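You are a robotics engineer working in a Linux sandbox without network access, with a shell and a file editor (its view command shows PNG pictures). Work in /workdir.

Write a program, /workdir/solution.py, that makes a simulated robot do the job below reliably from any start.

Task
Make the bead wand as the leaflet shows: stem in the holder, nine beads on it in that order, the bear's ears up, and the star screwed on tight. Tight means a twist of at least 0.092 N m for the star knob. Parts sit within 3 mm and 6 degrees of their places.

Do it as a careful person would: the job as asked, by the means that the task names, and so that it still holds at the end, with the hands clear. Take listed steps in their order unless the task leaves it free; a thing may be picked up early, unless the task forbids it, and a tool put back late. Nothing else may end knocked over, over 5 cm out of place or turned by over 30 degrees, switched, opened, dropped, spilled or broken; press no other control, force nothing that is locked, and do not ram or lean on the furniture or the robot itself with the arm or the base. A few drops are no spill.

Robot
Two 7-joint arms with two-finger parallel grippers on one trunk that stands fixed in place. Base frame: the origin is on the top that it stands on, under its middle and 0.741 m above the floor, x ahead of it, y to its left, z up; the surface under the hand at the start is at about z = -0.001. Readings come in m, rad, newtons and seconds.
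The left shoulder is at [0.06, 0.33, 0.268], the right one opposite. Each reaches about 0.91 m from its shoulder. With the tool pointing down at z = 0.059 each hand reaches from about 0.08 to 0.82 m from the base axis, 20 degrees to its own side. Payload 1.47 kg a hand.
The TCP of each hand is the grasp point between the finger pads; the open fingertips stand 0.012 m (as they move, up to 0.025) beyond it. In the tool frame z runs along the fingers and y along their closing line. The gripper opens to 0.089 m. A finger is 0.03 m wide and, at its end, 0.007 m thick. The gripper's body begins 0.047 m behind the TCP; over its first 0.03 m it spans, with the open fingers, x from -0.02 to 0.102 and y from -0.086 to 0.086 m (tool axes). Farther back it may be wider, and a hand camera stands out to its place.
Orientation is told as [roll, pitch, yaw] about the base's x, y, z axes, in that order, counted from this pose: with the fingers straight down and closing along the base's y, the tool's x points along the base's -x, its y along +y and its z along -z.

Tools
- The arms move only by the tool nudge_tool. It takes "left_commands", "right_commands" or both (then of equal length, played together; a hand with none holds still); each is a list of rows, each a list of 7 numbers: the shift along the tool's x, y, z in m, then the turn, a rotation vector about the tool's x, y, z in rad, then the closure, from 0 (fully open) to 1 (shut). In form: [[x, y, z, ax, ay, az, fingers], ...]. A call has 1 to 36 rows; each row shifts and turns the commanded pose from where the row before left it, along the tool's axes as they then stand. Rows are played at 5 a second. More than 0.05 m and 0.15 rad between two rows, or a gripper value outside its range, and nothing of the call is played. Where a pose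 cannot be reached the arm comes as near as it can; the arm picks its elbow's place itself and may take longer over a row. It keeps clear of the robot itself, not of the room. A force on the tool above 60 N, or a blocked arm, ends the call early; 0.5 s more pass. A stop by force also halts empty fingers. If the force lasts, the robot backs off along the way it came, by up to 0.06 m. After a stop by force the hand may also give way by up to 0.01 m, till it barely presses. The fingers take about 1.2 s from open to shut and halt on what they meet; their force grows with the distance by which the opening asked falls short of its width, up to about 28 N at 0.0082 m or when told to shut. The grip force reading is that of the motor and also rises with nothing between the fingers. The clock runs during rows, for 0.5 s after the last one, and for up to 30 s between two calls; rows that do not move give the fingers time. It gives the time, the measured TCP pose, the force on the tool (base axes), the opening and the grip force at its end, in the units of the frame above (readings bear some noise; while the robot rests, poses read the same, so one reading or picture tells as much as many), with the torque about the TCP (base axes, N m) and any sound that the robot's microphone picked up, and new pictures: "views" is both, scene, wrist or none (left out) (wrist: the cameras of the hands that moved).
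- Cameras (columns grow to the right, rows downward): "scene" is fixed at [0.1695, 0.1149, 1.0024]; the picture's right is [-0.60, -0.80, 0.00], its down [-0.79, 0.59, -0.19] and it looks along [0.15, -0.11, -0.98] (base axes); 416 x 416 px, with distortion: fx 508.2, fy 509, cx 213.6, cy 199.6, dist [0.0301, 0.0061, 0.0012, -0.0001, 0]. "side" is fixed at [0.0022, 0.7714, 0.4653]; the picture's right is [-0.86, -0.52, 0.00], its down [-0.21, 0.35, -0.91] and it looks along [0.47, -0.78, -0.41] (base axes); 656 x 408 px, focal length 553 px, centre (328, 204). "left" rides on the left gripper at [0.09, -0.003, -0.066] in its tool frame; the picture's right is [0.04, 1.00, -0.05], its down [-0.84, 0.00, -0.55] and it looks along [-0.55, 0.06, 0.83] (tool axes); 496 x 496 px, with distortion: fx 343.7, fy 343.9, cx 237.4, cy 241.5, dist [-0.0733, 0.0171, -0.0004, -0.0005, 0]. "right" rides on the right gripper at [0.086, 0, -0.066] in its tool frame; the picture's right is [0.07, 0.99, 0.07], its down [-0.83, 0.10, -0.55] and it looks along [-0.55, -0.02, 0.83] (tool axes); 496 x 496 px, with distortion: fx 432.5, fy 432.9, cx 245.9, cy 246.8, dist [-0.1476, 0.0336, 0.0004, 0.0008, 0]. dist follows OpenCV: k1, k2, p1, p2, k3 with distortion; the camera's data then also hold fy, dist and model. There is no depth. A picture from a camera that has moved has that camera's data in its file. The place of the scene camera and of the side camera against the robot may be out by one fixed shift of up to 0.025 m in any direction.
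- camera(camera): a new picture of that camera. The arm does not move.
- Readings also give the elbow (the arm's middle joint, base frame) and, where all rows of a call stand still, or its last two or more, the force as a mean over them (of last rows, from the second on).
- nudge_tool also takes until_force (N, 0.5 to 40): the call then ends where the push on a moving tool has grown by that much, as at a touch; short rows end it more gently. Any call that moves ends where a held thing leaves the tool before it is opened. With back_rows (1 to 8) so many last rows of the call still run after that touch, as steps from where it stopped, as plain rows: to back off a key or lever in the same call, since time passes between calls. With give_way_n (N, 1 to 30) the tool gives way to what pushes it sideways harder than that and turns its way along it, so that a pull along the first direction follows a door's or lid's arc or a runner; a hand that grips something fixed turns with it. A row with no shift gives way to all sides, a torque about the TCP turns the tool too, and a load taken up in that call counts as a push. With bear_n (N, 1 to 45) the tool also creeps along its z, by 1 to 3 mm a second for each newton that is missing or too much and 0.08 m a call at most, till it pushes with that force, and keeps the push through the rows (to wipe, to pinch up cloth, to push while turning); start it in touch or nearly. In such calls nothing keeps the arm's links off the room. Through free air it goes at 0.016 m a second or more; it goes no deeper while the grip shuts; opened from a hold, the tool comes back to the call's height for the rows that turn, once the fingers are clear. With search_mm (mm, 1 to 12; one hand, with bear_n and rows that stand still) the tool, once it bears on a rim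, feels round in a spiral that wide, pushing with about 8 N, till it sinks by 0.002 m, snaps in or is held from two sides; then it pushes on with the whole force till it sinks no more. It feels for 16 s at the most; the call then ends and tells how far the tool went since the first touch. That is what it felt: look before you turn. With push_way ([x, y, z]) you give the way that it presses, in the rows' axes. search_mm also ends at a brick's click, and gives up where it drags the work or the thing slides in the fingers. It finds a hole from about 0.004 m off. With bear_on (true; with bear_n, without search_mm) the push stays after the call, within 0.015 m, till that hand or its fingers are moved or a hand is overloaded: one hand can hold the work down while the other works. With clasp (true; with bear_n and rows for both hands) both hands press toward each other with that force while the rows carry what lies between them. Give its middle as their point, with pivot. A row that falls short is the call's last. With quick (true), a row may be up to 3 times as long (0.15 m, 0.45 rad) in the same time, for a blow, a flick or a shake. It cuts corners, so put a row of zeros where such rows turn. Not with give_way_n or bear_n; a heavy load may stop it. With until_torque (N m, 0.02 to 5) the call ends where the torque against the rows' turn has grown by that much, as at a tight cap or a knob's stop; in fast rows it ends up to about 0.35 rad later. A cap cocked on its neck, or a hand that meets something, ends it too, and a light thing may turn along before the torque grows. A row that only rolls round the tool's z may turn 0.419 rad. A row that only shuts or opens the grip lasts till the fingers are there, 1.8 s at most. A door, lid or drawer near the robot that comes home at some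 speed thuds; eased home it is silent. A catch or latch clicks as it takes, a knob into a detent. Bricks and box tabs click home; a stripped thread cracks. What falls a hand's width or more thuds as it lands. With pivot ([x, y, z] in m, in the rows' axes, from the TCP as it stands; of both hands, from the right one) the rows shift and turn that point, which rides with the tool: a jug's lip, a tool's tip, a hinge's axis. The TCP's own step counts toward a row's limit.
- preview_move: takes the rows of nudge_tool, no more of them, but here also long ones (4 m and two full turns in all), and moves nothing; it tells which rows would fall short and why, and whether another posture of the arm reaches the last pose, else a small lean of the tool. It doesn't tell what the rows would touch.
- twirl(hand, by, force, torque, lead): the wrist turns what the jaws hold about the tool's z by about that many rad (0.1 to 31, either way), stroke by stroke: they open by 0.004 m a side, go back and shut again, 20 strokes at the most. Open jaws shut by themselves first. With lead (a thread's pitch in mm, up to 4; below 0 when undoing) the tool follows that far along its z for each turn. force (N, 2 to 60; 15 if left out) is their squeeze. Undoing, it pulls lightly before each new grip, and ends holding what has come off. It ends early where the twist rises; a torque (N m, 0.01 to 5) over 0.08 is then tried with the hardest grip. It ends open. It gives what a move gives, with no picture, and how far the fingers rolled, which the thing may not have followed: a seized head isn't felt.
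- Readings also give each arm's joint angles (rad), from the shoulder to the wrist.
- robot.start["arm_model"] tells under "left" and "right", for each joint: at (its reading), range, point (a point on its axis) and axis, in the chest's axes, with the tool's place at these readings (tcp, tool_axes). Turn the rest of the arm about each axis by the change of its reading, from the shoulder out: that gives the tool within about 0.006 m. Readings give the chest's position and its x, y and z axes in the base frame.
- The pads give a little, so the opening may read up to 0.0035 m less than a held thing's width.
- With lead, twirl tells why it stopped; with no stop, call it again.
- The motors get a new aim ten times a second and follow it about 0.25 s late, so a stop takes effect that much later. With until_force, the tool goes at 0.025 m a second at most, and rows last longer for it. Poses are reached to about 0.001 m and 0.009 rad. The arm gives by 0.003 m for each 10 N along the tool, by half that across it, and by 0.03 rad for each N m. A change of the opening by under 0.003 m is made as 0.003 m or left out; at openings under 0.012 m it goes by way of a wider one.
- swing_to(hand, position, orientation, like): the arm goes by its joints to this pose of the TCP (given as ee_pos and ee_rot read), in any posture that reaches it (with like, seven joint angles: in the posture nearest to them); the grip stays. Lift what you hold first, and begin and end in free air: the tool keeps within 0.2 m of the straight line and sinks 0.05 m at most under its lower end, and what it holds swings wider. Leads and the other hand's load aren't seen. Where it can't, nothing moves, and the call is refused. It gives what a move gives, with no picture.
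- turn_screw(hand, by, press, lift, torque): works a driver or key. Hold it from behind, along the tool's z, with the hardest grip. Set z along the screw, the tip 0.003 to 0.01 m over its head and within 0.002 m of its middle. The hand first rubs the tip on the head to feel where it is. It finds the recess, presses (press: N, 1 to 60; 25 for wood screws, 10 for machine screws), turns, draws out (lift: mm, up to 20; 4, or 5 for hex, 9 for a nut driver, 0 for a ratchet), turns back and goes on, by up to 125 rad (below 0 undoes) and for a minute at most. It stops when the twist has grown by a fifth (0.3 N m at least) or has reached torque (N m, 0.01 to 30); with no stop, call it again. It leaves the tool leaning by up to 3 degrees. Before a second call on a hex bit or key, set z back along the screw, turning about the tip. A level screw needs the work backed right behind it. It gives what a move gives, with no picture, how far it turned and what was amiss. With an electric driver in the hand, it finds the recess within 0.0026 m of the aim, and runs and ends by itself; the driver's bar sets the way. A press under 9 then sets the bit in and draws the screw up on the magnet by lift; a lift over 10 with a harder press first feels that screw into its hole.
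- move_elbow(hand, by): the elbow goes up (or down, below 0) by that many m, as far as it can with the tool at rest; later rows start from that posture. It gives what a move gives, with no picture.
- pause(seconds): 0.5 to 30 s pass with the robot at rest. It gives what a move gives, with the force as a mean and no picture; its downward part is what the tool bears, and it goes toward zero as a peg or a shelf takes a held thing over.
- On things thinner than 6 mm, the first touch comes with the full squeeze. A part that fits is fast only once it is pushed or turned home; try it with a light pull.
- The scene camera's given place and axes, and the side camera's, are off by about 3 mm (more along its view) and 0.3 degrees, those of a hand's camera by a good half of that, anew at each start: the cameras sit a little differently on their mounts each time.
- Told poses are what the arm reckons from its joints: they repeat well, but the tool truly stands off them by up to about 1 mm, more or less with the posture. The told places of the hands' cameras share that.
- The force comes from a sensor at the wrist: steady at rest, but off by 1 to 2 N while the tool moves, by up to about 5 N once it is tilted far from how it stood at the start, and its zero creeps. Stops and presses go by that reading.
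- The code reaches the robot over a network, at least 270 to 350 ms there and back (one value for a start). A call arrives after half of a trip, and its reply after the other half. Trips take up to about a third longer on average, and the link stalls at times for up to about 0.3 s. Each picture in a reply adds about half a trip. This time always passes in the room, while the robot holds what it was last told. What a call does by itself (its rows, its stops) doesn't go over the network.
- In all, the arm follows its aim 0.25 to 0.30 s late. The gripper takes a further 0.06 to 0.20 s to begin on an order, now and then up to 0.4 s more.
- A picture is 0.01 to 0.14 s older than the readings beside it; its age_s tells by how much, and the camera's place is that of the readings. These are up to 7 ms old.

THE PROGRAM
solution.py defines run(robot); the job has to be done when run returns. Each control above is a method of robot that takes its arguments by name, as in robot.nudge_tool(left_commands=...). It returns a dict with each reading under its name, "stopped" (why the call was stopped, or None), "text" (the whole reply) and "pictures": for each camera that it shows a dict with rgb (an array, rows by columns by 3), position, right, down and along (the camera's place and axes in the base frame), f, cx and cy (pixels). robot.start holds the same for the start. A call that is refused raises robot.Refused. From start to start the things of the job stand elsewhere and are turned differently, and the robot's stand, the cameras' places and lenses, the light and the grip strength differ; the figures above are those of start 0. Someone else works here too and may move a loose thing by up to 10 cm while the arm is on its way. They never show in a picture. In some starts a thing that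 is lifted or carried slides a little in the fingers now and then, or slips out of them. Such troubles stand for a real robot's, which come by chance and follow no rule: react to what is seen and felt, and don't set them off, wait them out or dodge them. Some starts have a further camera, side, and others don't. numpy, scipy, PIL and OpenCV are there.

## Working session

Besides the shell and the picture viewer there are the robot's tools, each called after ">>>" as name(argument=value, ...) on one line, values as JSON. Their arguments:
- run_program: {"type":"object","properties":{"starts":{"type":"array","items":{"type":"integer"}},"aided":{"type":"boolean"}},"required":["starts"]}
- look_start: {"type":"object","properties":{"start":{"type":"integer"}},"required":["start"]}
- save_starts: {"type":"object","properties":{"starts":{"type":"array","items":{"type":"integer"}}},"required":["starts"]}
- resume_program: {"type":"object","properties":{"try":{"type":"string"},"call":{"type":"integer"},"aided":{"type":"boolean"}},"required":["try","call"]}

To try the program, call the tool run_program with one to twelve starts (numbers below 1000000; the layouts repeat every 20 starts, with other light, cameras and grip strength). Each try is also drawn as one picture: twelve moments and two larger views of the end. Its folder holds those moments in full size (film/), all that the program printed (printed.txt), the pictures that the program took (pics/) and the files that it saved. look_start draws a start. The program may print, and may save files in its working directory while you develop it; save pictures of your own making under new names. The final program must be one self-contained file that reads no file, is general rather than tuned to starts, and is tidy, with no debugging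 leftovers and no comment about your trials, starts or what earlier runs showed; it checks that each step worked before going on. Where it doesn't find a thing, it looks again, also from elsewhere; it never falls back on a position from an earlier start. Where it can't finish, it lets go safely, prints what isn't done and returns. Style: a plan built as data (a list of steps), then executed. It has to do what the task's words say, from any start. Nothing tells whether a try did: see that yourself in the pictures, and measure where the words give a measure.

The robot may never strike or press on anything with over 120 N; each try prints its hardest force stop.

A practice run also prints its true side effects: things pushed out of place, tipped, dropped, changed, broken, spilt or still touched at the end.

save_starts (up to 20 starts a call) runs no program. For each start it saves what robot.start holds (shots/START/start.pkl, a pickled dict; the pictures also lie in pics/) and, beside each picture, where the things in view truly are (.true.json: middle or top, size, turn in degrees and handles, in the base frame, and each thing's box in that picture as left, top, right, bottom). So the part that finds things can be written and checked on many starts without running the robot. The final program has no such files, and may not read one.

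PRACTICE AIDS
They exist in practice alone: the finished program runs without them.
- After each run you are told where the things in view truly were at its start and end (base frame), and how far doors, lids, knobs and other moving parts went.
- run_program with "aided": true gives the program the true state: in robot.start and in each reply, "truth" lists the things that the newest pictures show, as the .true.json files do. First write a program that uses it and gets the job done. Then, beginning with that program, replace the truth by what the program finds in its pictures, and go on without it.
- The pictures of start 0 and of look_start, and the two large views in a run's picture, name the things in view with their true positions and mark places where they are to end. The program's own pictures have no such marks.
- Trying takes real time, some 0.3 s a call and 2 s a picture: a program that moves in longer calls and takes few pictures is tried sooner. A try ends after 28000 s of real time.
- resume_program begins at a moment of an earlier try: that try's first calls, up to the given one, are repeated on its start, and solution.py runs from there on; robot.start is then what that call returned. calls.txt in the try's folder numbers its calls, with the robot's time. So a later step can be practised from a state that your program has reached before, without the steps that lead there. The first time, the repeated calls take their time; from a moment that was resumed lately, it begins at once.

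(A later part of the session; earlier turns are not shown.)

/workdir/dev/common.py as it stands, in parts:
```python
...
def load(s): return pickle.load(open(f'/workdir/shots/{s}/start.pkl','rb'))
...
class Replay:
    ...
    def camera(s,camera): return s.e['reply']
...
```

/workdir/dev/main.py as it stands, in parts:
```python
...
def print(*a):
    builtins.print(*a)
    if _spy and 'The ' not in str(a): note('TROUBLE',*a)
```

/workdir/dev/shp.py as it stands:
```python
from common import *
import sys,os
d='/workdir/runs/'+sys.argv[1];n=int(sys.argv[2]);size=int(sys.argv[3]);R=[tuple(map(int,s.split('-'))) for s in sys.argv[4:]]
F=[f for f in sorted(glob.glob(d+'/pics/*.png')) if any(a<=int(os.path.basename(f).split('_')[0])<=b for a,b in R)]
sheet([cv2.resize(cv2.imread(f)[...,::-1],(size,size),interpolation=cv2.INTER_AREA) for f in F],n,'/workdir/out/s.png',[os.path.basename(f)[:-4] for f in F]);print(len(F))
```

View /workdir/out/s.png

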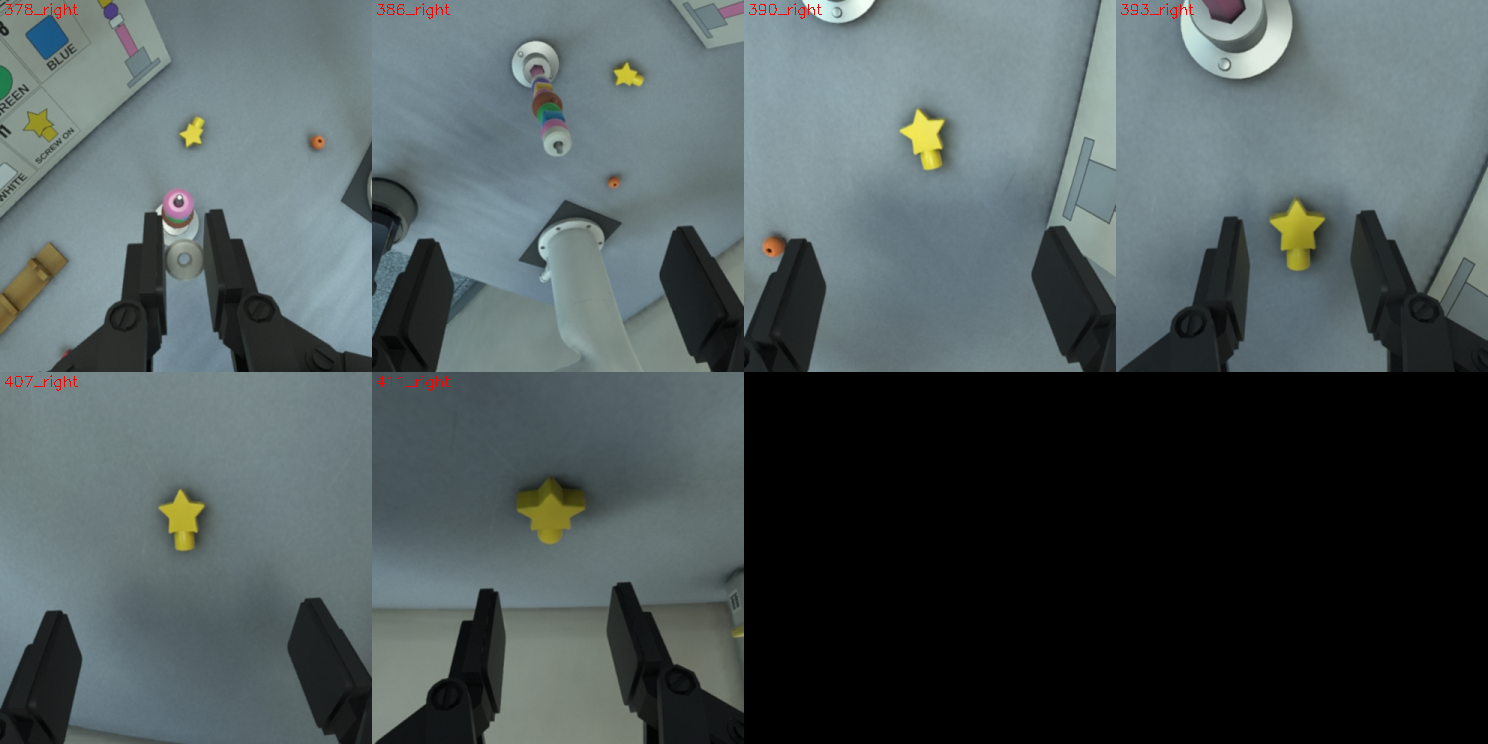

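```bash
cd /workdir && cat src/30_motion.py
```

```text
# ------------------------------------------------------------------------------------------------
# Obstacles and motion
# ------------------------------------------------------------------------------------------------

JOINT_WEIGHTS = np.array([1.0, 1.2, 0.9, 1.0, 0.5, 0.6, 0.3])
TIGHTEST = 0.007         # how much of its room to spare a hand gives up where there is no other way


@dataclass
class Solid:
    """A convex body bounded by planes."""
    normals: np.ndarray
    points: np.ndarray

    def distance(self, points):
        normals = unit(self.normals)
        return (points @ normals.T - (normals * self.points).sum(1)).max(-1)


@dataclass
class Capsule:
    start: np.ndarray
    end: np.ndarray
    radius: float

    def distance(self, points):
        along, offset = np.subtract(self.end, self.start), points - np.asarray(self.start)
        share = np.clip(offset @ along / max(along @ along, 1e-12), 0, 1)
        return norm(offset - share[..., None] * along) - self.radius


@dataclass
class Post:
    """An upright cylinder, given by the middle of its top."""
    top: np.ndarray
    radius: float

    def distance(self, points):
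        out, above = norm(level(points - self.top)) - self.radius, points[..., 2] - self.top[2]
        return np.hypot(np.maximum(out, 0), np.maximum(above, 0)) + np.minimum(np.maximum(out, above), 0)


def box(frame, low, high):
    return Solid(np.vstack([-frame.R.T, frame.R.T]), frame.out([low] * 3 + [high] * 3))


def gaps(first, second):
    """The least distance between two sets of balls, for each posture."""
    a, b = first[..., :3], second[..., :3]
    square = (a * a).sum(-1)[..., None] + (b * b).sum(-1)[:, None] - 2 * a @ b.transpose(0, 2, 1)
    return (np.sqrt(np.maximum(square, 0)) - first[:, :, None, 3] - second[:, None, :, 3]).min((1, 2))


class Room:
    """What the arms have to keep clear of: the table, large things, and small things by name."""

    def __init__(self, shoulders):
        self.table = 0.0
        self.large = {}
        self.small = {}
        self.trunk = [Capsule((0, 0, 0.12), (-0.16, 0, 0.74), 0.025), Post(UP * 0.06, 0.056), Post(UP * 0.1, 0.04),
                      box(Pose(np.zeros(3), np.eye(3)), (-0.13, -0.028, 0.087), (0.075, 0.028, 0.11)),
                      Capsule((-0.16, 0, 0.78), (-0.08, 0, 0.92), 0.09)]
        self.columns = [Capsule(level(at), at, 0.05) for at in shoulders]
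        self.columns += [Post(level(at) + UP * 0.025, 0.066) for at in shoulders]
        # The robot itself keeps its hands out of a ball round the foot of each arm.
        self.guards = [Capsule(middle, middle, 0.083) for middle in level(shoulders) + (0.005, 0, 0.071)]

    @staticmethod
    def gap(balls, things):
        result = np.full(len(balls), 1.0)
        for thing in things:
            result = np.minimum(result, (thing.distance(balls[..., :3]) - balls[..., 3]).min(1))
        return result

    def height(self, balls):
        return (balls[..., 2] - balls[..., 3]).min(1) - self.table

    def things(self, but=()):
        return [*self.large.values(), *self.trunk, *self.columns,
                *(thing for name, thing in self.small.items() if name not in but)]

    def hand_slack(self, hand, fingers):
        """Room to spare round a hand in free air."""
        balls = np.hstack([hand, fingers])
        return np.minimum(self.gap(balls, self.things()), self.height(balls)) - 0.015

    def work_slack(self, hand, fingers, working_on):
        """Room to spare round a hand at work on some things; its fingers may come close to all others."""
        others = self.things(working_on)
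        return np.min([2 * (self.gap(hand, others) - 0.006), 2 * (self.height(hand) - 0.006),
                       15 * self.gap(hand, self.things()), 3 * (self.gap(fingers, others) - 0.001),
                       self.gap(np.hstack([hand, fingers]), self.guards)], 0)


@dataclass
class Way:
    """One way for a hand to do something: its poses in turn, of which the first lies in free air."""
    hand: str
    poses: list
    opening: float
    cost: float = 0.0
    note: object = None
    posture: np.ndarray = None

    def resembles(self, other):
        apart = self.poses[-1].inverse() @ other.poses[-1]
        return self.hand == other.hand and norm(apart.p) < 0.02 and norm(turn_vector(apart.R)) < 0.45


class Body:
    """The robot: its readings, and moves that keep clear of the room. One arm rests while the other works."""

    def __init__(self, robot):
        self.robot = robot
        self.reading = dict(robot.start)
        chest = Pose(np.array(self.reading["chest position"]), np.array(self.reading["chest axes"]).T)
        self.arms = {hand: Arm(self.reading["arm_model"][hand], chest) for hand in HANDS}
        self.room = Room([arm.shoulder for arm in self.arms.values()])
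        self.aim = {hand: self.pose(hand) for hand in HANDS}
        self.closure = {hand: 0.0 for hand in HANDS}
        self.load = {hand: np.zeros((0, 4)) for hand in HANDS}
        self.rest = {hand: self.posture(hand) for hand in HANDS}
        self.way, self.failed = None, []
        self.chance = np.random.default_rng(0)

    def pose(self, hand):
        axes = Rotation.from_euler("xyz", self.reading[hand + "_ee_rot"]).as_matrix() @ FINGERS_DOWN
        return Pose(np.array(self.reading[hand + "_ee_pos"]), axes)

    def posture(self, hand):
        return np.array(self.reading[hand + "_joint angles"])

    def opening(self, hand):
        return float(np.clip(self.reading[hand + "_opening"], 0, FULL_OPENING))

    def shape(self, hand, postures, opening):
        return self.arms[hand].shape(postures, hand_balls(opening), self.tips(hand, opening))

    def arm_slack(self, hand, postures, opening, other_posture):
        """Room to spare round the arm's links, and between the hand and the robot's own parts."""
        *links, palm, fingers = self.shape(hand, postures, opening)
        idle = np.hstack(self.shape(OTHER[hand], other_posture, self.opening(OTHER[hand])))
        moving, outer, gripper = np.hstack(links[1:]), np.hstack(links[3:]), np.hstack([palm, fingers[:, ::3]])
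        room = self.room
        return np.min([room.gap(moving, room.large.values()) - 0.025,
                       room.gap(moving, room.trunk) - 0.02,
                       room.gap(outer, [*room.small.values(), *room.columns]) - 0.012,
                       room.height(moving) - 0.02,
                       gaps(np.hstack([moving, gripper]), idle) - 0.03,
                       gaps(np.hstack([*links[4:], gripper]), np.hstack(links[:2])) - 0.012,
                       gaps(gripper, np.hstack(links[2:5])) - 0.012], 0)

    def tips(self, hand, opening):
        return np.vstack([self.load[hand], finger_balls(opening)])

    def slack(self, hand, postures):
        """Room to spare on the way through free air: for the arm, and for the hand."""
        opening = self.opening(hand)
        *_, palm, fingers = self.shape(hand, postures, opening)
        return np.column_stack([self.arm_slack(hand, postures, opening, self.posture(OTHER[hand])),
                                self.room.hand_slack(palm, fingers)])

    def seeds(self, hand, places, axes):
        """A likely posture for each pose, from which to look for the true one."""
        arm, count = self.arms[hand], len(places)
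        wrist = places - 0.25 * axes[:, :, 2] - arm.shoulder
        toward = np.arctan2(wrist[:, 1], wrist[:, 0]) * arm.axes[0, 2]
        swivel = self.chance.normal(0, 0.6, count)
        q = np.column_stack([toward - swivel, np.zeros(count), swivel, np.full(count, 2.1),
                             self.chance.normal(0, 0.9, count), np.full(count, 1.0), np.zeros(count)])
        has = arm.tool_at(arm.frames(q))[1]
        roll = turn_vector(has.transpose(0, 2, 1) @ axes)[:, 2] * np.sign(arm.axes[6] @ arm.tool.R[:, 2])
        q[:, 6] = wrap(roll + self.chance.normal(0, 0.5, count))
        return q

    def weigh(self, ways, working_on=None):
        """Those ways that an arm can go, each with its best posture, the best first."""
        ways, good = sorted(ways, key=lambda way: way.cost), []
        for first in range(0, len(ways), 64):
            if len(good) >= 4 and ways[first].cost > good[0].cost:
                break
            for way in ways[first:first + 64]:
                way.cost += self.hand_cost(way, working_on) + 4 * sum(map(way.resembles, self.failed))
            for hand in HANDS:
                own = [way for way in ways[first:first + 64] if way.hand == hand and np.isfinite(way.cost)]
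                good += self.with_postures(hand, own) if own else []
            good.sort(key=lambda way: way.cost)
        return good

    def hand_cost(self, way, working_on):
        def placed(balls, poses):
            return np.array([np.column_stack([pose.out(balls[:, :3]), balls[:, 3]]) for pose in poses])

        palm = placed(hand_balls(way.opening), way.poses)
        free = self.room.hand_slack(palm[:1], placed(self.tips(way.hand, way.opening), way.poses[:1]))[0]
        spare = free
        if working_on is not None and free > -TIGHTEST:
            spare = self.room.work_slack(palm, placed(finger_balls(way.opening), way.poses), working_on).min()
        lack = max(0.0, -free, -spare) / TIGHTEST
        return np.inf if lack >= 1 else 3 * max(0.0, 1 - spare / 0.02) + 25 * np.sqrt(lack)

    def with_postures(self, hand, ways):
        arm, now, tries = self.arms[hand], self.posture(hand), max(12, 240 // len(ways))
        owner = np.repeat(np.arange(len(ways)), tries)
        places = np.array([[pose.p for pose in way.poses] for way in ways])
        axes = np.array([[pose.R for pose in way.poses] for way in ways])
        q = self.seeds(hand, places[owner, 0], axes[owner, 0])
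        q[::tries] = now
        first, strain = None, np.zeros(len(q))
        for step in range(places.shape[1]):
            before = q
            q, kept = arm.solve(places[owner, step], axes[owner, step], q)
            first = q if step == 0 else first
            if step:
                kept &= np.abs(q - before)[:, :6].max(1) < 1.0
            if not kept.any():
                return []
            spare = np.full(len(q), -1.0)
            spare[kept] = self.arm_slack(hand, q[kept], ways[0].opening, self.rest[OTHER[hand]])
            to_limit = np.minimum(q - arm.limits[:, 0], arm.limits[:, 1] - q).min(1)
            strain = np.maximum(strain, 2 * np.maximum(0, 1 - spare / 0.025) + 2 * np.maximum(0, 1 - to_limit / 0.35)
                                + np.maximum(0, 1 - np.abs(q[:, 5]) / 0.3) + 3 * np.maximum(0, 0.9 - q[:, 3])
                                + np.maximum(0, np.abs(q[:, 2]) - 1.0) + np.maximum(0, -0.9 - q[:, 1]))
            q, first, strain, owner = (values[spare >= 0] for values in (q, first, strain, owner))
            if not len(q):
                return []
        cost = strain + 0.25 * norm((first - now) * JOINT_WEIGHTS)
        result = []
        for index in np.unique(owner):
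            best = np.argmin(np.where(owner == index, cost, np.inf))
            ways[index].cost += cost[best]
            ways[index].posture = first[best]
            result.append(ways[index])
        return result

    def route(self, hand, goal):
        """Postures that lead to the goal with nothing in the way, or None."""
        arm, start = self.arms[hand], self.posture(hand)
        lack = np.minimum(self.slack(hand, [start, goal]), 0)

        def free(a, b):
            """Where the start or the goal lacks room, the way may lack some too, but only near there."""
            postures = np.linspace(a, b, int(norm((b - a) * JOINT_WEIGHTS) / 0.02) + 2)
            near = np.clip(1.2 - norm((postures[:, None] - [start, goal]) * JOINT_WEIGHTS) / 0.6, 0, 1)
            return np.all(self.slack(hand, postures) >= (near[..., None] * lack).min(1) - 0.002)

        if free(start, goal):
            return [goal]
        for spread in (0.25, 0.5, 0.9):
            nodes = start + (goal - start) * np.clip(self.chance.uniform(-0.3, 1.3, (300, 1)), 0, 1)
            nodes = np.clip(nodes + self.chance.normal(0, spread, nodes.shape) * self.chance.uniform(0.3, 1, (300, 1)),
                            arm.limits[:, 0] + 0.15, arm.limits[:, 1] - 0.15)
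            nodes = np.vstack([start, nodes[self.slack(hand, nodes).min(1) > 0.01][:90], goal])
            length = norm((nodes[:, None] - nodes) * JOINT_WEIGHTS) + 0.3
            came, gone = {0: None}, {0: 0.0}
            for _ in range(250):
                reached = list(gone)
                score = np.array([gone[i] for i in reached])[:, None] + length[reached] + 1.3 * length[:, -1]
                score[:, reached] = np.inf
                row, to = np.unravel_index(np.argmin(score), score.shape)
                at = reached[row]
                if not free(nodes[at], nodes[to]):
                    length[at, to] += 3.0
                    continue
                came[to], gone[to] = at, gone[at] + length[at, to]
                if to == len(nodes) - 1:
                    path = []
                    while to:
                        path, to = [nodes[to], *path], came[to]
                    return path
        return None

    def swing(self, hand, goal, splits=3):
        """Goes straight to a posture, in shorter legs where the tool would stray too far for one."""
        arm, start = self.arms[hand], self.posture(hand)
        track = arm.tool_at(arm.frames(np.linspace(start, goal, 15)))[0]
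        strays = (norm(track - np.linspace(track[0], track[-1], 15)).max() > 0.15
                  or track[:, 2].min() < min(track[0, 2], track[-1, 2]) - 0.035)
        if not (strays and splits):
            pose = arm.pose(goal)
            angles = Rotation.from_matrix(pose.R @ FINGERS_DOWN).as_euler("xyz")
            try:
                self.reading.update(self.robot.swing_to(hand=hand, position=pose.p.tolist(),
                                                        orientation=angles.tolist(), like=goal.tolist()))
                self.aim[hand] = self.pose(hand) if self.reading["stopped"] else pose
                return self.went_through()
            except self.robot.Refused:
                if not splits:
                    return False
        return self.swing(hand, (start + goal) / 2, splits - 1) and self.swing(hand, goal, splits - 1)

    def went_through(self):
        if self.reading["stopped"]:
            raise Trouble(self.reading["stopped"])
        return True

    def travel(self, hand, goal):
        path = self.route(hand, goal)
        return bool(path) and all(self.swing(hand, posture) for posture in path)

    def choose_rests(self):
        for hand, arm in self.arms.items():
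            places = [arm.shoulder + (ahead, 0, up) for ahead in (0.2, 0.26) for up in (0.08, 0.14)]
            ways = [Way(hand, [Pose(place, attitude(0))], FULL_OPENING, 10 * place[0]) for place in places]
            self.rest[hand] = next((way.posture for way in self.weigh(ways)), self.rest[hand])

    def park(self, hand):
        if np.abs(self.posture(hand) - self.rest[hand]).max() > 0.1 and not self.travel(hand, self.rest[hand]):
            raise Trouble(f"no free way for the {hand} arm to its resting place")

    def begin(self, ways, what, working_on=None, suits=None):
        """Picks the best of the ways that suit, and brings its hand to that way's first pose."""
        for way in itertools.islice(filter(suits, self.weigh(ways, working_on)), 6):
            self.park(OTHER[way.hand])
            if not len(self.load[way.hand]) and abs(way.opening - self.opening(way.hand)) > 0.002:
                self.grip(way.hand, way.opening)
            self.way = way
            if self.travel(way.hand, way.posture):
                return way
        raise Trouble(f"no free way to {what}")

    def shun_way(self):
        """Makes ways like the one last begun a later choice."""
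        self.failed += filter(None, [self.way])
        self.way = None

    def play(self, hand, rows, **options):
        rows = [[*map(float, row), self.closure[hand]] for row in rows]
        self.reading.update(self.robot.nudge_tool(**{hand + "_commands": rows}, **options))
        for row in rows:
            self.aim[hand] = self.aim[hand] @ Pose(np.array(row[:3]), turn(row[3:6]))
        if self.reading["stopped"] or "bear_n" in options:
            self.aim[hand] = self.pose(hand)
        return self.reading["stopped"]

    def glide(self, hand, goal, step=0.02, spin=0.1, **options):
        """Moves the tool along a straight line; tells why it stopped early, if it did."""
        start = self.aim[hand]
        change = start.inverse() @ goal
        angle = turn_vector(change.R)
        count = int(max(norm(change.p) / step, norm(angle) / spin)) + 1
        rows = [[*(turn(-angle * i / count) @ change.p / count), *(angle / count)] for i in range(count)]
        for first in range(0, count, 36):
            if self.play(hand, rows[first:first + 36], **options):
                break
        return self.reading["stopped"]

    def move(self, hand, goal, step=0.02):
        for bound in (0.003, 0.005):
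            self.glide(hand, goal, step)
            self.went_through()
            if norm(self.pose(hand).p - goal.p) < bound:
                return
            self.aim[hand] = self.pose(hand)
        raise Trouble("the arm fell short of its aim")

    def grip(self, hand, opening):
        self.closure[hand] = float(np.clip(1 - opening / FULL_OPENING, 0, 1))
        self.play(hand, [np.zeros(6)])
```

```bash
cd /workdir && sed -n '1,135p;274,524p' src/50_parts.py
```

```text
# ------------------------------------------------------------------------------------------------
# The kit. Its sizes are those of a kit whose stem is 0.2 m long; the true scale is measured.
# ------------------------------------------------------------------------------------------------

STEM_LENGTH = 0.2
HANDLE_LENGTH = 0.0615
HANDLE_RADIUS = 0.00693
SHOULDER = 0.0653
HOLDER_HEIGHT = 0.0315
SOCKET_DEPTH = 0.0245
FLANGE_HEIGHT = 0.005
FLANGE_RADIUS = 0.0275
BOSS_RADIUS = 0.015
SOCKET_RADIUS = 0.0084
HUB_RADIUS = 0.0064
STAR_CENTRE = 0.024
STAR_RADIUS = 0.0166
STAR_THICKNESS = 0.010
EAR_SPAN = 0.0107
EAR_HEIGHT = 0.0092
HOLE_CONTRAST = 0.4      # by how much a bead's hole is darker than the face round it, at least
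UPSIDE_DOWN = Pose(np.zeros(3), np.diag([1.0, -1.0, -1.0]))


def hexagon(radius):
    return heading(np.arange(6) * np.pi / 3) * radius


def lathe(*profile):
    """Points on a round body with the given (radius, height) pairs."""
    return np.vstack([ring(UP * height, UP, radius, 32) for radius, height in profile])


def ball(radius):
    heights = np.linspace(-0.8, 0.8, 11)
    return lathe(*zip(radius * np.sqrt(1 - heights ** 2), radius * heights))


def star_parts():
    """The hub and the five points, about the star's middle; its faces look along y."""
    parts = [lathe((HUB_RADIUS, -STAR_CENTRE), (HUB_RADIUS, -0.011))]
    for point in np.pi / 2 + np.arange(5) * 2 * np.pi / 5:
        directions = heading(point + np.array([0, -1, -0.04, 0.04, 1]) * np.pi / 5)[:, :2]
        corners = directions * np.array([0, 0.51, 0.95, 0.95, 0.51])[:, None]
        parts.append(slab(corners * STAR_RADIUS, -STAR_THICKNESS / 2, STAR_THICKNESS / 2)[:, [0, 2, 1]])
    return parts


@dataclass(frozen=True, eq=False)
class Shape:
    """Convex parts about the middle, the half width that is gripped, and the reach down, up and all round."""
    parts: list
    half_width: float
    foot: float
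    top: float
    reach: float


ROUND = Shape([ball(0.009)], 0.009, 0.0072, 0.0072, 0.009)
BEAR = Shape([ball(0.012)], 0.012, 0.0096, 0.0096, 0.0125)
RING = Shape([lathe((0.0078, -0.0048), (0.0085, -0.004), (0.0085, 0.004), (0.0078, 0.0048))],
             0.0085, 0.0048, 0.0048, 0.0095)
CUBE = Shape([np.vstack([np.array(signs) * (0.0064 + 0.0008 * np.eye(3))
                         for signs in itertools.product((-1, 1), repeat=3)])], 0.0072, 0.0072, 0.0072, 0.0105)
STAR = Shape(star_parts(), STAR_THICKNESS / 2, STAR_CENTRE, STAR_RADIUS, 0.024)
HANDLE = np.vstack([hexagon(0.0058), slab(hexagon(HANDLE_RADIUS)[:, :2], 0.001, HANDLE_LENGTH)])
COLLAR = lathe((0.0053, HANDLE_LENGTH), (0.0053, SHOULDER))
REST_HEIGHT = 0.0166
REST = [((-0.015, -0.03, 0.0), (0.015, -0.012, 0.134)), ((-0.015, -0.03, 0.011), (0.015, -0.002, 0.019)),
        ((-0.015, -0.03, 0.053), (0.015, -0.002, 0.061)), ((-0.015, -0.03, 0.111), (0.015, 0.003, 0.12))]
SHAPES = {"white": RING, "brown": BEAR, "red": CUBE, "yellow": CUBE, "blue": CUBE,
          "orange": ROUND, "green": ROUND, "purple": ROUND, "pink": ROUND, "star": STAR}


@dataclass(eq=False)
class Thing:
    """A bead, known by its colour, or the star, or the stem; its z runs up the finished wand."""
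    kind: str
    frame: Pose
    hue: float

    @property
    def shape(self):
        return SHAPES[self.kind]

    @property
    def place(self):
        return self.frame.p

    @property
    def axis(self):
        return self.frame.R[:, 2]

    @property
    def upright(self):
        return self.axis[2] > 0.95

    def at(self, frame):
        return Thing(self.kind, frame, self.hue)


def blobs(mask, least):
    """The connected patches of a mask with their holes filled, each as an array of pixels."""
    labels, _ = ndimage.label(ndimage.binary_fill_holes(ndimage.binary_opening(mask)))
    for index, (rows, columns) in enumerate(ndimage.find_objects(labels), 1):
        pixels = np.argwhere(labels[rows, columns] == index)[:, ::-1] + (columns.start, rows.start)
        if len(pixels) >= least:
            yield pixels


def hue_of(picture, pixels):
    """The prevailing hue of the vivid ones among these pixels."""
    columns, rows = np.clip(np.round(pixels).astype(int), 0, picture.size - 1).T
    weight = picture.vivid[rows, columns] * picture.saturation[rows, columns]
    return np.degrees(np.angle(weight @ np.exp(1j * np.radians(picture.hue[rows, columns])))) % 360


HUE_BANDS = {"pink": (292, 356), "red": (344, 378), "orange": (5, 37), "yellow": (32, 68),
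             "green": (110, 180), "blue": (184, 232), "purple": (234, 290)}


def warm_colour(hue, saturation):
    """Tells apart the four colours whose bands overlap."""
    hue = wrap(hue, 360)
    if (saturation - 0.56) / 0.1 + (hue + 10) / 8 < 0:
        return "pink"
    return "red" if hue < 15 else "orange" if hue < 35.5 else "yellow"


def coloured_blobs(picture, least):
    for colour, (low, high) in HUE_BANDS.items():
        for pixels in blobs(picture.tinted((low + high) / 2, (high - low) / 2), least):
            yield colour, pixels


    return things


def lying(place, angle, pitch=0.0):
    """The frame of a thing whose z points along a bearing, with its x level and its y up."""
    along, across = slanted(angle, np.pi / 2 - pitch), heading(angle + np.pi / 2)
    return Pose(np.asarray(place), np.column_stack([across, np.cross(along, across), along]))


def spot_stem(picture, table):
    """The frame of the lying stem, from either end of its pink handle, and the handle's hue; or None."""
    for pixels in blobs(picture.tinted(338, 27), 150):
        if not picture.clear(pixels, 1).all() or picture.rays(pixels.mean(0))[2] > -0.5:
            continue
        points = picture.on_plane(pixels, UP * (table + REST_HEIGHT))
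        middle = points.mean(0)
        _, spread, (along, _, _) = np.linalg.svd(points - middle, full_matrices=False)
        length, width = spread[:2] * np.sqrt(12 / len(points))
        if 0.05 < length < 0.095 and 0.009 < width < 0.026:
            return lying(middle - along * length / 2, bearing(along)), hue_of(picture, pixels)
    return None


def toward_collar(pictures, stem, scale):
    """The lying stem's frame, with its z toward that end of the handle which bears the yellow collar; or None."""
    collar = scale * np.array(list(itertools.product((-0.003, 0, 0.003), (0.001, 0.004), (0.063, 0.0645))))
    frames = [stem, lying(stem.out(UP * HANDLE_LENGTH * scale), bearing(-stem.R[:, 2]))]
    yellow = np.min([sample(picture.saturation * (np.abs(picture.hue - 44) < 18),
                            picture.project([frame.out(collar) for frame in frames])).mean(1)
                     for picture in pictures], 0)
    return frames[np.argmax(yellow)] if np.ptp(yellow) > 0.1 else None


def fit_stem(pictures, stem, hue, scale, rise=0.0):
    """The frame of the lying stem, up to `rise` higher or lower than thought, and the share of edges found."""
    views = [(picture, picture.tint(hue), [HANDLE * scale]) for picture in pictures]
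    values, found = fit_outlines(views, lambda values: lying(values[:3], values[3]), [*stem.p, bearing(stem.R[:, 2])],
                                 [0.02, 0.02, rise, 0.3], (16, 12, 8, 4, 2), bleed=1)
    return lying(values[:3], values[3]), found


def slid(hold, about, values):
    """A held thing's frame after a slide along the tool's axes and a turn between the pads."""
    return hold.turned(EY * values[3], hold.out(about)).shifted(values[:3])


def fit_held_stem(picture, hold, hue, scale):
    """Where the stem is in the fingers, from its collar and the end of its handle."""
    picture.hidden[:] = 0
    shaded = copy.copy(picture)
    shaded.hidden = picture.cover((picture.tool @ hold).out(scale * lathe((0.011, 0.036), (0.016, 0.07))))
    views = [(shaded, picture.tint(hue), [HANDLE * scale]), (picture, picture.tint(48), [COLLAR * scale])]
    values, found = fit_outlines(views, lambda values: picture.tool @ slid(hold, UP * 0.04, values), np.zeros(4),
                                 [0.0003, 0.0003, 0.004, 0.1], (14, 10, 6, 3, 2), bleed=1)
    return slid(hold, UP * 0.04, values), found


def stances(shape):
    """The ways of standing on the table that differ in outline, and of the star's lying: axes and height."""
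    turns = {CUBE: bearings(12)[:3], STAR: bearings(12)[:6]}.get(shape, [0.0])
    result = [(turn(UP * angle), shape.foot) for angle in turns]
    if shape is STAR:
        result += [(lying(0, angle, -0.05).R, 0.0056) for angle in bearings(15)]
    return result


def view_of(picture, thing, scale):
    image = np.log(picture.colour + 0.3) if thing.kind == "white" else picture.tint(thing.hue)
    return picture, image, [part * scale for part in thing.shape.parts]


def fit_thing(picture, thing, table, scale, options):
    """A thing on the table in that stance which fits its outline best, and the share of edges found."""
    view, best = view_of(picture, thing, scale), (thing, 0.0)
    for axes, height in options:
        def place(values):
            return Pose(np.r_[values[:2], table + height * scale], turn(UP * values[2]) @ axes)

        bulk = axes @ np.mean([part.mean(0) for part in view[2]], 0)
        start = picture.on_plane(picture.project(thing.place), UP * (table + height * scale) + bulk) - bulk
        values, found = fit_outlines([view], place, [*start[:2], 0], [0.01, 0.01, 2], bleed=0.6)
        if found > best[1] + 0.02:
            best = (thing.at(place(values)), found)
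    return best


def hole_contrast(picture, frame, shape, scale):
    """How clearly the picture shows the dark mouth of the hole of a bead that lies so."""
    facing = frame.R[:, 2] @ unit(picture.camera.p - frame.p)
    if abs(facing) < 0.4:
        return 0.0
    rings = [ring(UP * np.sign(facing) * shape.foot, UP, radius, 10) for radius in (0.001, 0.0042)]
    inner, outer = sample(picture.value, picture.project(frame.out(scale * np.array(rings))))
    return max(0.0, 1 - inner.mean() / np.percentile(outer, 20))


def fit_fallen(pictures, thing, table, scale):
    """A bead that lies on its side, from its hole and its outline; None if no hole shows."""
    shape = thing.shape
    middle = pictures[0].on_plane(pictures[0].project(thing.place), UP * (table + 0.98 * shape.half_width * scale))
    pitches = np.linspace(0, 0.9, 7) if shape in (ROUND, BEAR) else [0.0]
    frames = [lying(middle, angle, pitch) for angle in bearings(48) for pitch in pitches]
    contrast = [sum(hole_contrast(picture, frame, shape, scale) ** 2 for picture in pictures) for frame in frames]
    if max(contrast) < HOLE_CONTRAST ** 2:
        return None
    axis = frames[np.argmax(contrast)].R[:, 2]
    values, found = fit_outlines([view_of(picture, thing, scale) for picture in pictures],
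                                 lambda values: lying(values[:3], *values[3:]),
                                 [*middle, bearing(axis), np.arcsin(axis[2])],
                                 [0.003, 0.003, 0.001, 0.3, 0.2 * max(pitches)], bleed=0.6)
    return thing.at(lying(values[:3], *values[3:])) if found > 0.4 else None


def ears_up(pictures, bear, scale):
    """The bear with its axis toward the end at which ears stand out of its outline; None if neither shows any."""
    votes = np.zeros((2, 48))
    for picture in pictures:
        view = view_of(picture, bear, scale)
        middle, found = fit_outlines([view], lambda p: Pose(p, bear.frame.R), bear.place, [0.002] * 3, bleed=0.6)
        sight = unit(picture.camera.p - middle)
        ears = np.array([ring(end * bear.axis * EAR_HEIGHT, bear.axis, EAR_SPAN, 48) for end in (1, -1)])
        on_ears, on_head = (sample(view[1], picture.project(middle + scale * points))
                            for points in (ears, ring(0, sight, 0.6 * BEAR.half_width)))
        if found > 0.5:
            stand_out = norm(np.cross(ears, sight)) > 1.09 * BEAR.half_width
            votes += stand_out * np.clip(3 * on_ears / max(np.median(on_head), 0.05) - 1, -1, 1)
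    upper, lower = (votes[:, :24] + votes[:, 24:]).max(1)
    if abs(upper - lower) < 1:
        return None
    return bear if upper > lower else bear.at(bear.frame @ UPSIDE_DOWN)


def spot_hole(picture, near, axis, scale):
    """The middle of a hole's mouth near a place on a bead's end face, and how plainly its rims show."""
    rings = np.array([ring(0, axis, radius * scale, 20) for radius in np.arange(0.0021, 0.0062, 0.0004)])
    image = np.log(cv2.GaussianBlur(picture.light, (0, 0), 0.7) + 0.05)
    for span, count in ((0.004, 25), (0.0003, 7)):
        offsets = list(itertools.product(np.linspace(-span, span, count), repeat=2))
        places = near + offsets @ ring(0, axis, 1, 4)[:2]
        steps = np.diff(sample(image, picture.project(places[:, None, None] + rings)), axis=1)
        score = (np.tanh(steps / 0.06).mean(2) ** 4).sum(1)
        near = places[score.argmax()]
    return near, score.max()


def fit_held_bead(picture, thing, hold, scale):
    """Where a bead is in the fingers, from its hole, and how it is tipped, from its outline; None if unseen."""
    frame, end = picture.tool @ hold, UP * thing.shape.foot * scale
    mouth, plainness = spot_hole(picture, frame.out(end), frame.R[:, 2], scale)
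    if plainness < 0.3 and norm(mouth - frame.out(end)) > 0.0013:
        return None
    mouth = picture.tool.into(mouth)
    hold = pose_with(end, mouth, hold.R)
    if thing.shape not in (ROUND, BEAR):
        return hold
    views = [view_of(picture, thing, scale)]
    tilt, found = fit_outlines(views, lambda tilt: picture.tool @ hold.turned(hold.R[:, :2] @ tilt, mouth), np.zeros(2),
                               [0.3, 0.3], (9, 6, 4, 2.5, 2), 0.02, bleed=1)
    return hold.turned(hold.R[:, :2] @ tilt, mouth) if found > 0.7 and norm(tilt) > 0.16 else hold


def fit_held_star(picture, thing, hold, scale):
    """Where the star is in the fingers; None if it is not close to where it was."""
    views = [view_of(picture, thing, scale)]
    shift, found = fit_outlines(views, lambda shift: picture.tool @ hold.shifted(shift), np.zeros(3),
                                [0.002, 0.0003, 0.001], (8, 5, 3, 2), 0.02, bleed=1)
    return hold.shifted(shift) if found > 0.6 and norm(shift) < 0.002 else None


def spot_tip(picture, near):
    """The line of sight to the glinting end of the rod, or None."""
    size = 0.0008 / picture.pixel_size(near)
    pale = np.log(picture.colour.min(2) + 0.2)
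    offsets = np.array(list(itertools.product(np.linspace(-6, 6, 61), repeat=2))) * size
    pixels = picture.project(near) + offsets[norm(offsets) <= 6 * size]
    pixels = pixels[picture.clear(pixels, 8)]
    if not len(pixels):
        return None
    pale = cv2.GaussianBlur(pale, (0, 0), 0.5 * size)
    around = sample(pale, pixels[:, None] + 2.1 * size * heading(bearings(12))[:, :2])
    glint = sample(pale, pixels) - around.mean(1) - 0.5 * around.std(1)
    return picture.rays(pixels[glint.argmax()]) if glint.max() > 0.12 else None


def shows_colour(picture, kind, centre, radius):
    """Whether the picture has a bead's colour all over that disc."""
    toward = unit(picture.camera.p - centre)
    pixels = picture.project(np.vstack([ring(centre, toward, share * radius, 24) for share in (0.35, 0.55, 0.7, 0.8)]))
    coloured = picture.saturation > 0.22
    if kind == "white":
        return sample(coloured.astype(np.uint8), pixels).mean() < 0.2
    coloured &= np.abs(wrap(picture.hue - HUES[kind], 360)) < 24
    return sample(coloured.astype(np.uint8), pixels).mean() > 0.45


def holder_score(picture, places, scale):
    """How much the picture looks like the holder at each of these places on the table."""
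    light, score = np.log(cv2.GaussianBlur(picture.light, (0, 0), 0.8) + 0.05), 0
    around = heading(np.linspace(0, 2 * np.pi, 24, endpoint=False))
    for radius, height in ((FLANGE_RADIUS, FLANGE_HEIGHT), (BOSS_RADIUS, HOLDER_HEIGHT), (0.0072, HOLDER_HEIGHT)):
        steps = radius + np.array([-0.002, 0, 0.002])[:, None, None, None]
        pixels = picture.project(places[:, None] + scale * (UP * height + around * steps))
        shades = sample(light, pixels)
        step = shades[0] - shades[2] if radius == FLANGE_RADIUS else np.ptp(shades, axis=0)
        plain = picture.clear(pixels[1]) & (sample(picture.saturation, pixels[0]) < 0.25)
        score = score + np.mean(np.clip(step / 0.25, -1, 1) * plain, 1) * (2 if radius == FLANGE_RADIUS else 1)
    return score / 4


def spot_holder(picture, near, within):
    """The likeliest place and scale of the holder near a place on the table, and how sure that is."""
    best = (-1.0, near, 1.0)
    for span, step in ((within, 0.003), (0.004, 0.001)):
        offsets = np.arange(-span, span + 1e-6, step)
        places = best[1] + np.array(list(itertools.product(offsets, offsets, [0])))
        places = places[picture.clear(picture.project(places))]
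        for scale in np.arange(0.96, 1.27, 0.06) if len(places) else ():
            scores = holder_score(picture, places, scale)
            if scores.max() > best[0]:
                best = (scores.max(), places[scores.argmax()], scale)
    return best


def socket_corners(pictures, mouth, scale):
    """The bearing of the socket's corners, from the directions in which the edges round its mouth run."""
    steps = np.linspace(-0.01, 0.01, 81)
    spots, votes = steps + 1j * steps[:, None], 0
    for picture in pictures:
        pixels = picture.project(mouth + scale * np.dstack([spots.real, spots.imag, np.zeros(spots.shape)]))
        along_y, along_x = np.gradient(ndimage.gaussian_filter(sample(picture.light, pixels), 1.2))
        normal = np.arctan2(along_y, along_x)
        out = np.abs((spots * np.exp(-1j * normal)).real)
        on_side = (out > 0.0055) & (out < 0.008) & (out > 0.85 * np.abs(spots))
        votes += np.sum(on_side * np.hypot(along_x, along_y) * np.exp(6j * normal))
    return np.angle(-votes) / 6


def fit_holder(pictures, foot, scale):
    """The middle of the socket's mouth, the bearing of its corners, the scale, and the share of edges found."""
    def place(values):
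        return Pose(values[:3], turn(UP * values[3]) * values[4])

    rims = [[ring(0, UP, BOSS_RADIUS - 0.0005)], [ring(UP * (FLANGE_HEIGHT - HOLDER_HEIGHT), UP, FLANGE_RADIUS)]]
    views, leeway = [(picture, picture.light, rim) for picture in pictures for rim in rims], [0.01] * 3 + [0, 0.2]
    values, _ = fit_outlines(views, place, [*(foot + UP * HOLDER_HEIGHT * scale), 0, scale], leeway, (10, 8, 5, 3))
    values[3] = socket_corners(pictures, values[:3], values[4])
    views += [(picture, -picture.light, [hexagon(SOCKET_RADIUS)]) for picture in pictures]
    values, found = fit_outlines(views, place, values, leeway, (2.5, 2, 2))
    return values[:3], socket_corners(pictures, values[:3], values[4]), values[4], found
```

```bash
cd /workdir/dev && python shp.py 038_start156 4 400 412-471
```

```text
14
```

View /workdir/out/s.png

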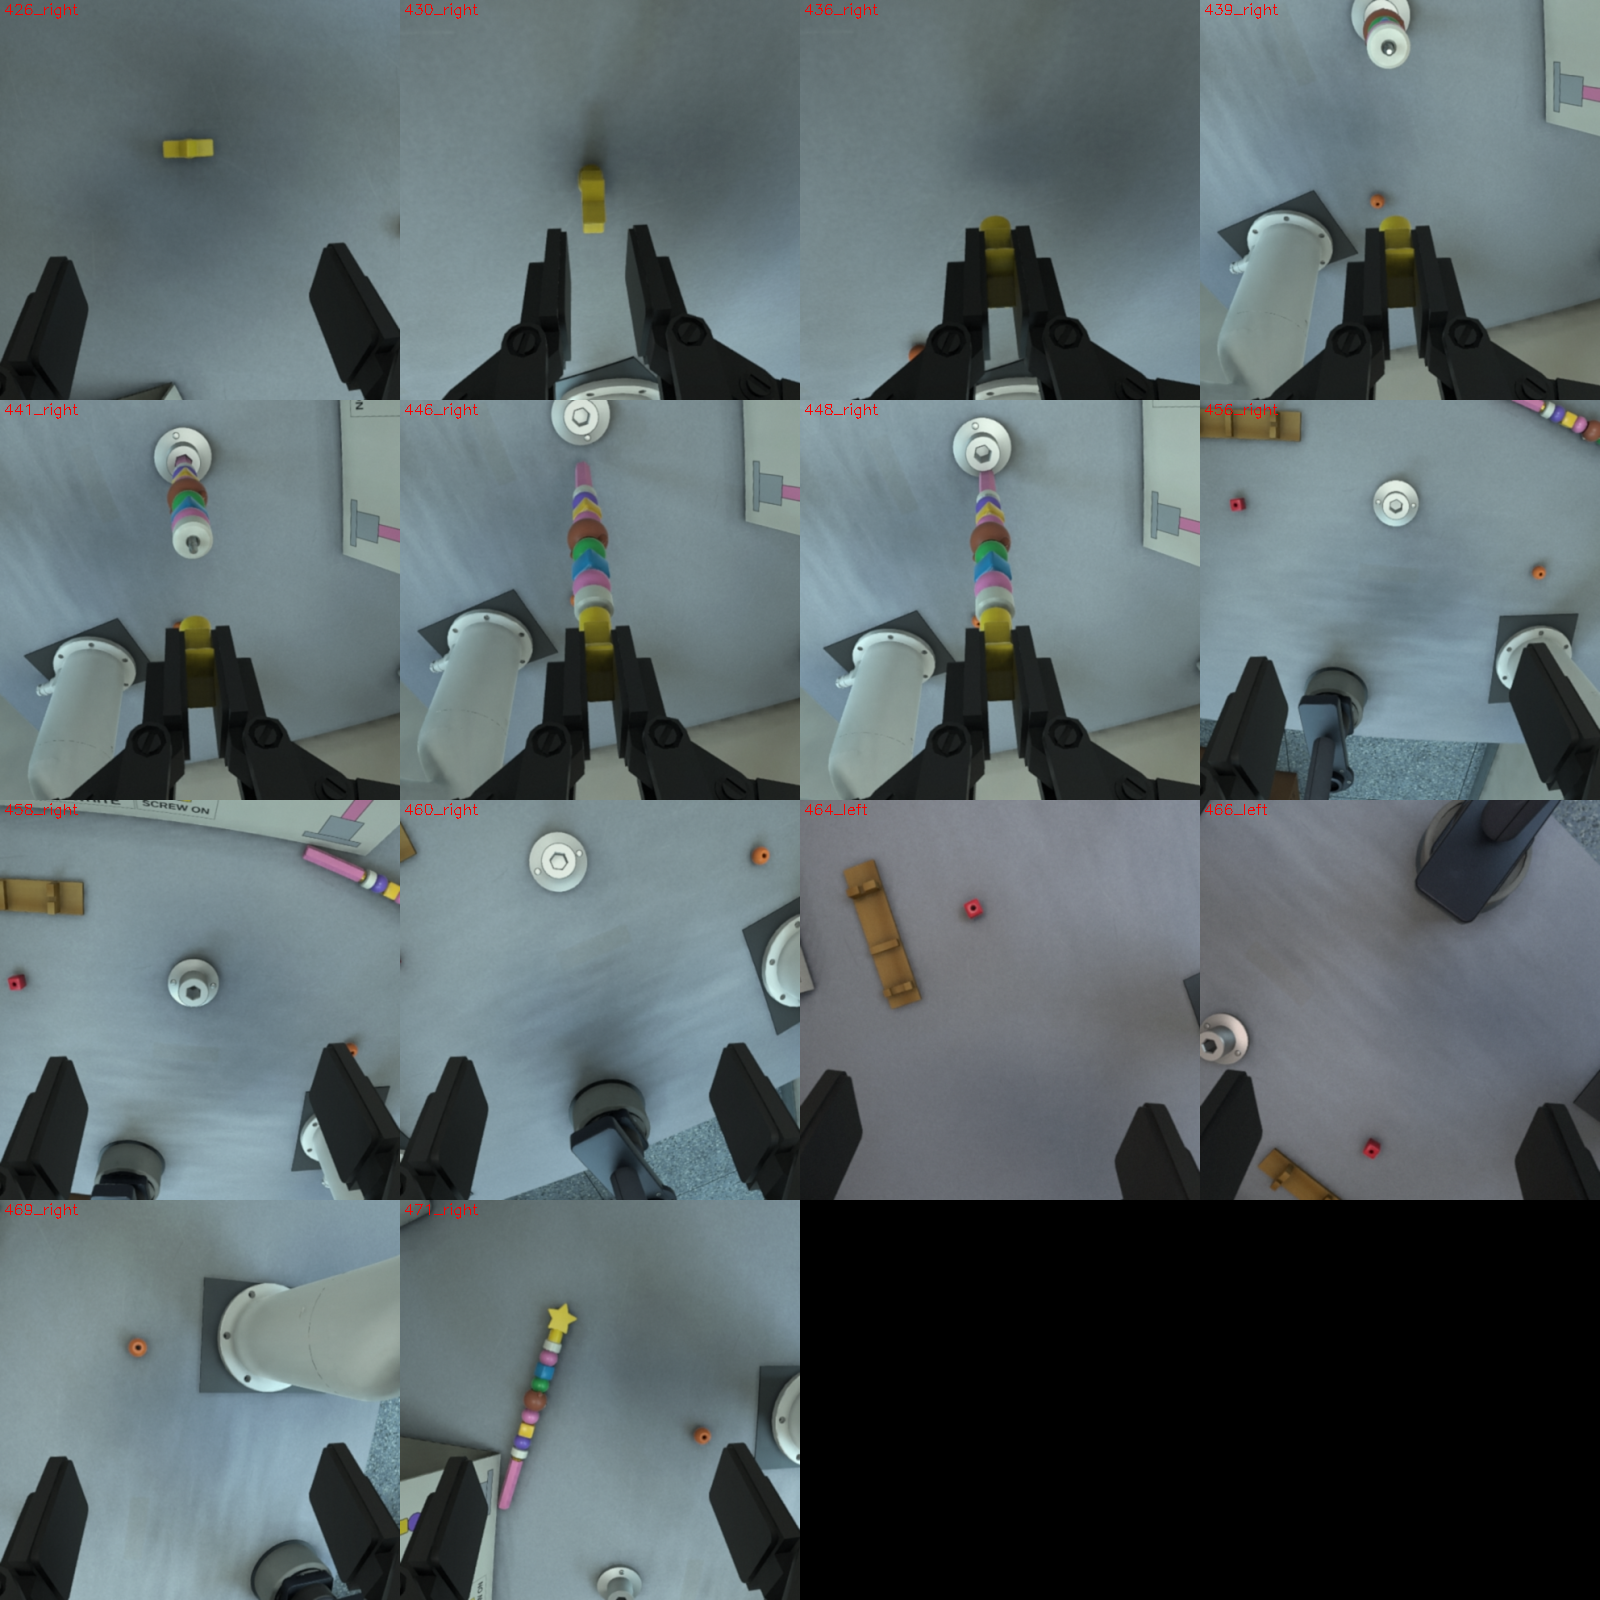

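```bash
cd /workdir && for f in runs/0{2,3}*/notes.txt; do awk -v f=$f '/measure_held star/{h=$0} /measure_tip/{t=$0} /bring_to_rod/{if(h!=""){print f, substr(h,20,32), "|", $3,$4,$5; h=""}}' $f; done | tail -70; cat > solution.py <<'E'
def run(robot):
    for k,v in robot.start.items():
        if k.startswith('right') or k in('stopped','time'): print(k,v)
    r=robot.camera(camera='right')
    for t in r['truth']: print(t)
E
python - <<'E'
import json
for n in (436,439,441,446,448):
    print(json.load(open(f'/workdir/runs/038_start156/pics/{n}_right.json'))['position'])
E
```

```text
runs/020_start18/notes.txt star hold [0.3, -0.2, 14.9] lean | [0.4, 0.1, -5.6]
runs/020_start38/notes.txt star hold [-0.7, -0.1, 15.1] lea | [0.2, -0.3, -7.2]
runs/021_start40/notes.txt star hold [-0.1, -0.2, 16.7] lea | [0.0, -0.0, -6.0]
runs/021_start41/notes.txt star hold [-0.5, -0.1, 16.9] lea | [0.0, -0.4, -5.5]
runs/021_start42/notes.txt star hold [-0.2, -0.0, 17.0] lea | [-0.1, -0.1, -6.1]
runs/021_start43/notes.txt star hold [0.1, -0.2, 16.1] lean | [-0.2, 0.4, -3.1]
runs/021_start44/notes.txt star hold [0.3, 0.0, 15.9] lean  | [-0.5, -0.1, -5.8]
runs/021_start45/notes.txt star hold [0.1, -0.1, 16.1] lean | [-0.2, -0.0, -3.1]
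runs/021_start46/notes.txt star hold [0.7, -0.1, 16.4] lean | [0.1, -0.5, -3.8]
runs/021_start47/notes.txt star hold [-0.7, -0.2, 16.0] lea | [0.3, 0.1, -6.7]
runs/021_start48/notes.txt star hold [-1.6, -0.1, 15.9] lea | [-0.4, -0.3, -6.1]
runs/021_start49/notes.txt star hold [-0.0, -0.1, 16.4] lea | [0.4, -0.1, -3.5]
runs/021_start50/notes.txt star hold [0.6, -0.1, 16.0] lean | [0.3, 0.0, -5.8]
runs/021_start51/notes.txt star hold [0.4, -0.0, 15.7] lean | [0.1, -0.5, -4.6]
runs/022_start53/notes.txt star hold [0.2, -0.1, 16.2] lean | [0.0, 0.0, -3.9]
runs/022_start54/notes.txt star hold [-1.0, -0.1, 16.3] lea | [-0.2, -0.5, -6.8]
runs/022_start55/notes.txt star hold [-0.3, -0.1, 16.1] lea | [0.1, -0.0, -4.8]
runs/022_start56/notes.txt star hold [-0.0, 0.0, 16.5] lean | [0.1, 0.1, -5.3]
runs/022_start59/notes.txt star hold [-0.4, -0.1, 16.7] lea | [0.2, -0.9, -6.7]
runs/022_start62/notes.txt star hold [0.3, 0.0, 16.7] lean  | [0.3, -0.0, -6.7]
runs/022_start68/notes.txt star hold [-0.7, -0.2, 15.8] lea | [0.1, -0.2, -6.1]
runs/022_start78/notes.txt star hold [-0.4, 0.1, 14.9] lean | [0.8, -0.7, -7.1]
runs/026_start52/notes.txt star hold [-0.3, 0.0, 16.8] lean | [-0.1, -0.1, -5.7]
runs/026_start57/notes.txt star hold [-0.8, -0.0, 16.0] lea | [0.0, -0.5, -7.1]
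runs/026_start63/notes.txt star hold [0.1, -0.1, 14.9] lean | [-0.1, -0.6, -4.1]
runs/026_start72/notes.txt star hold [0.7, -0.1, 15.7] lean | [0.0, -0.3, -4.3]
runs/026_start78/notes.txt star hold [0.4, -0.0, 14.1] lean | [0.0, -0.2, -6.4]
runs/026_start97/notes.txt star hold [0.8, -0.0, 15.7] lean | [-0.2, -0.1, -6.4]
[0.4166, -0.4986, 0.1539]
[0.3145, -0.0894, 0.3562]
[0.3294, -0.0527, 0.3459]
[0.3148, -0.09, 0.3575]
[0.3294, -0.0523, 0.3438]awk: fatal: cannot open file `runs/03*/notes.txt' for reading: No such file or directory
```

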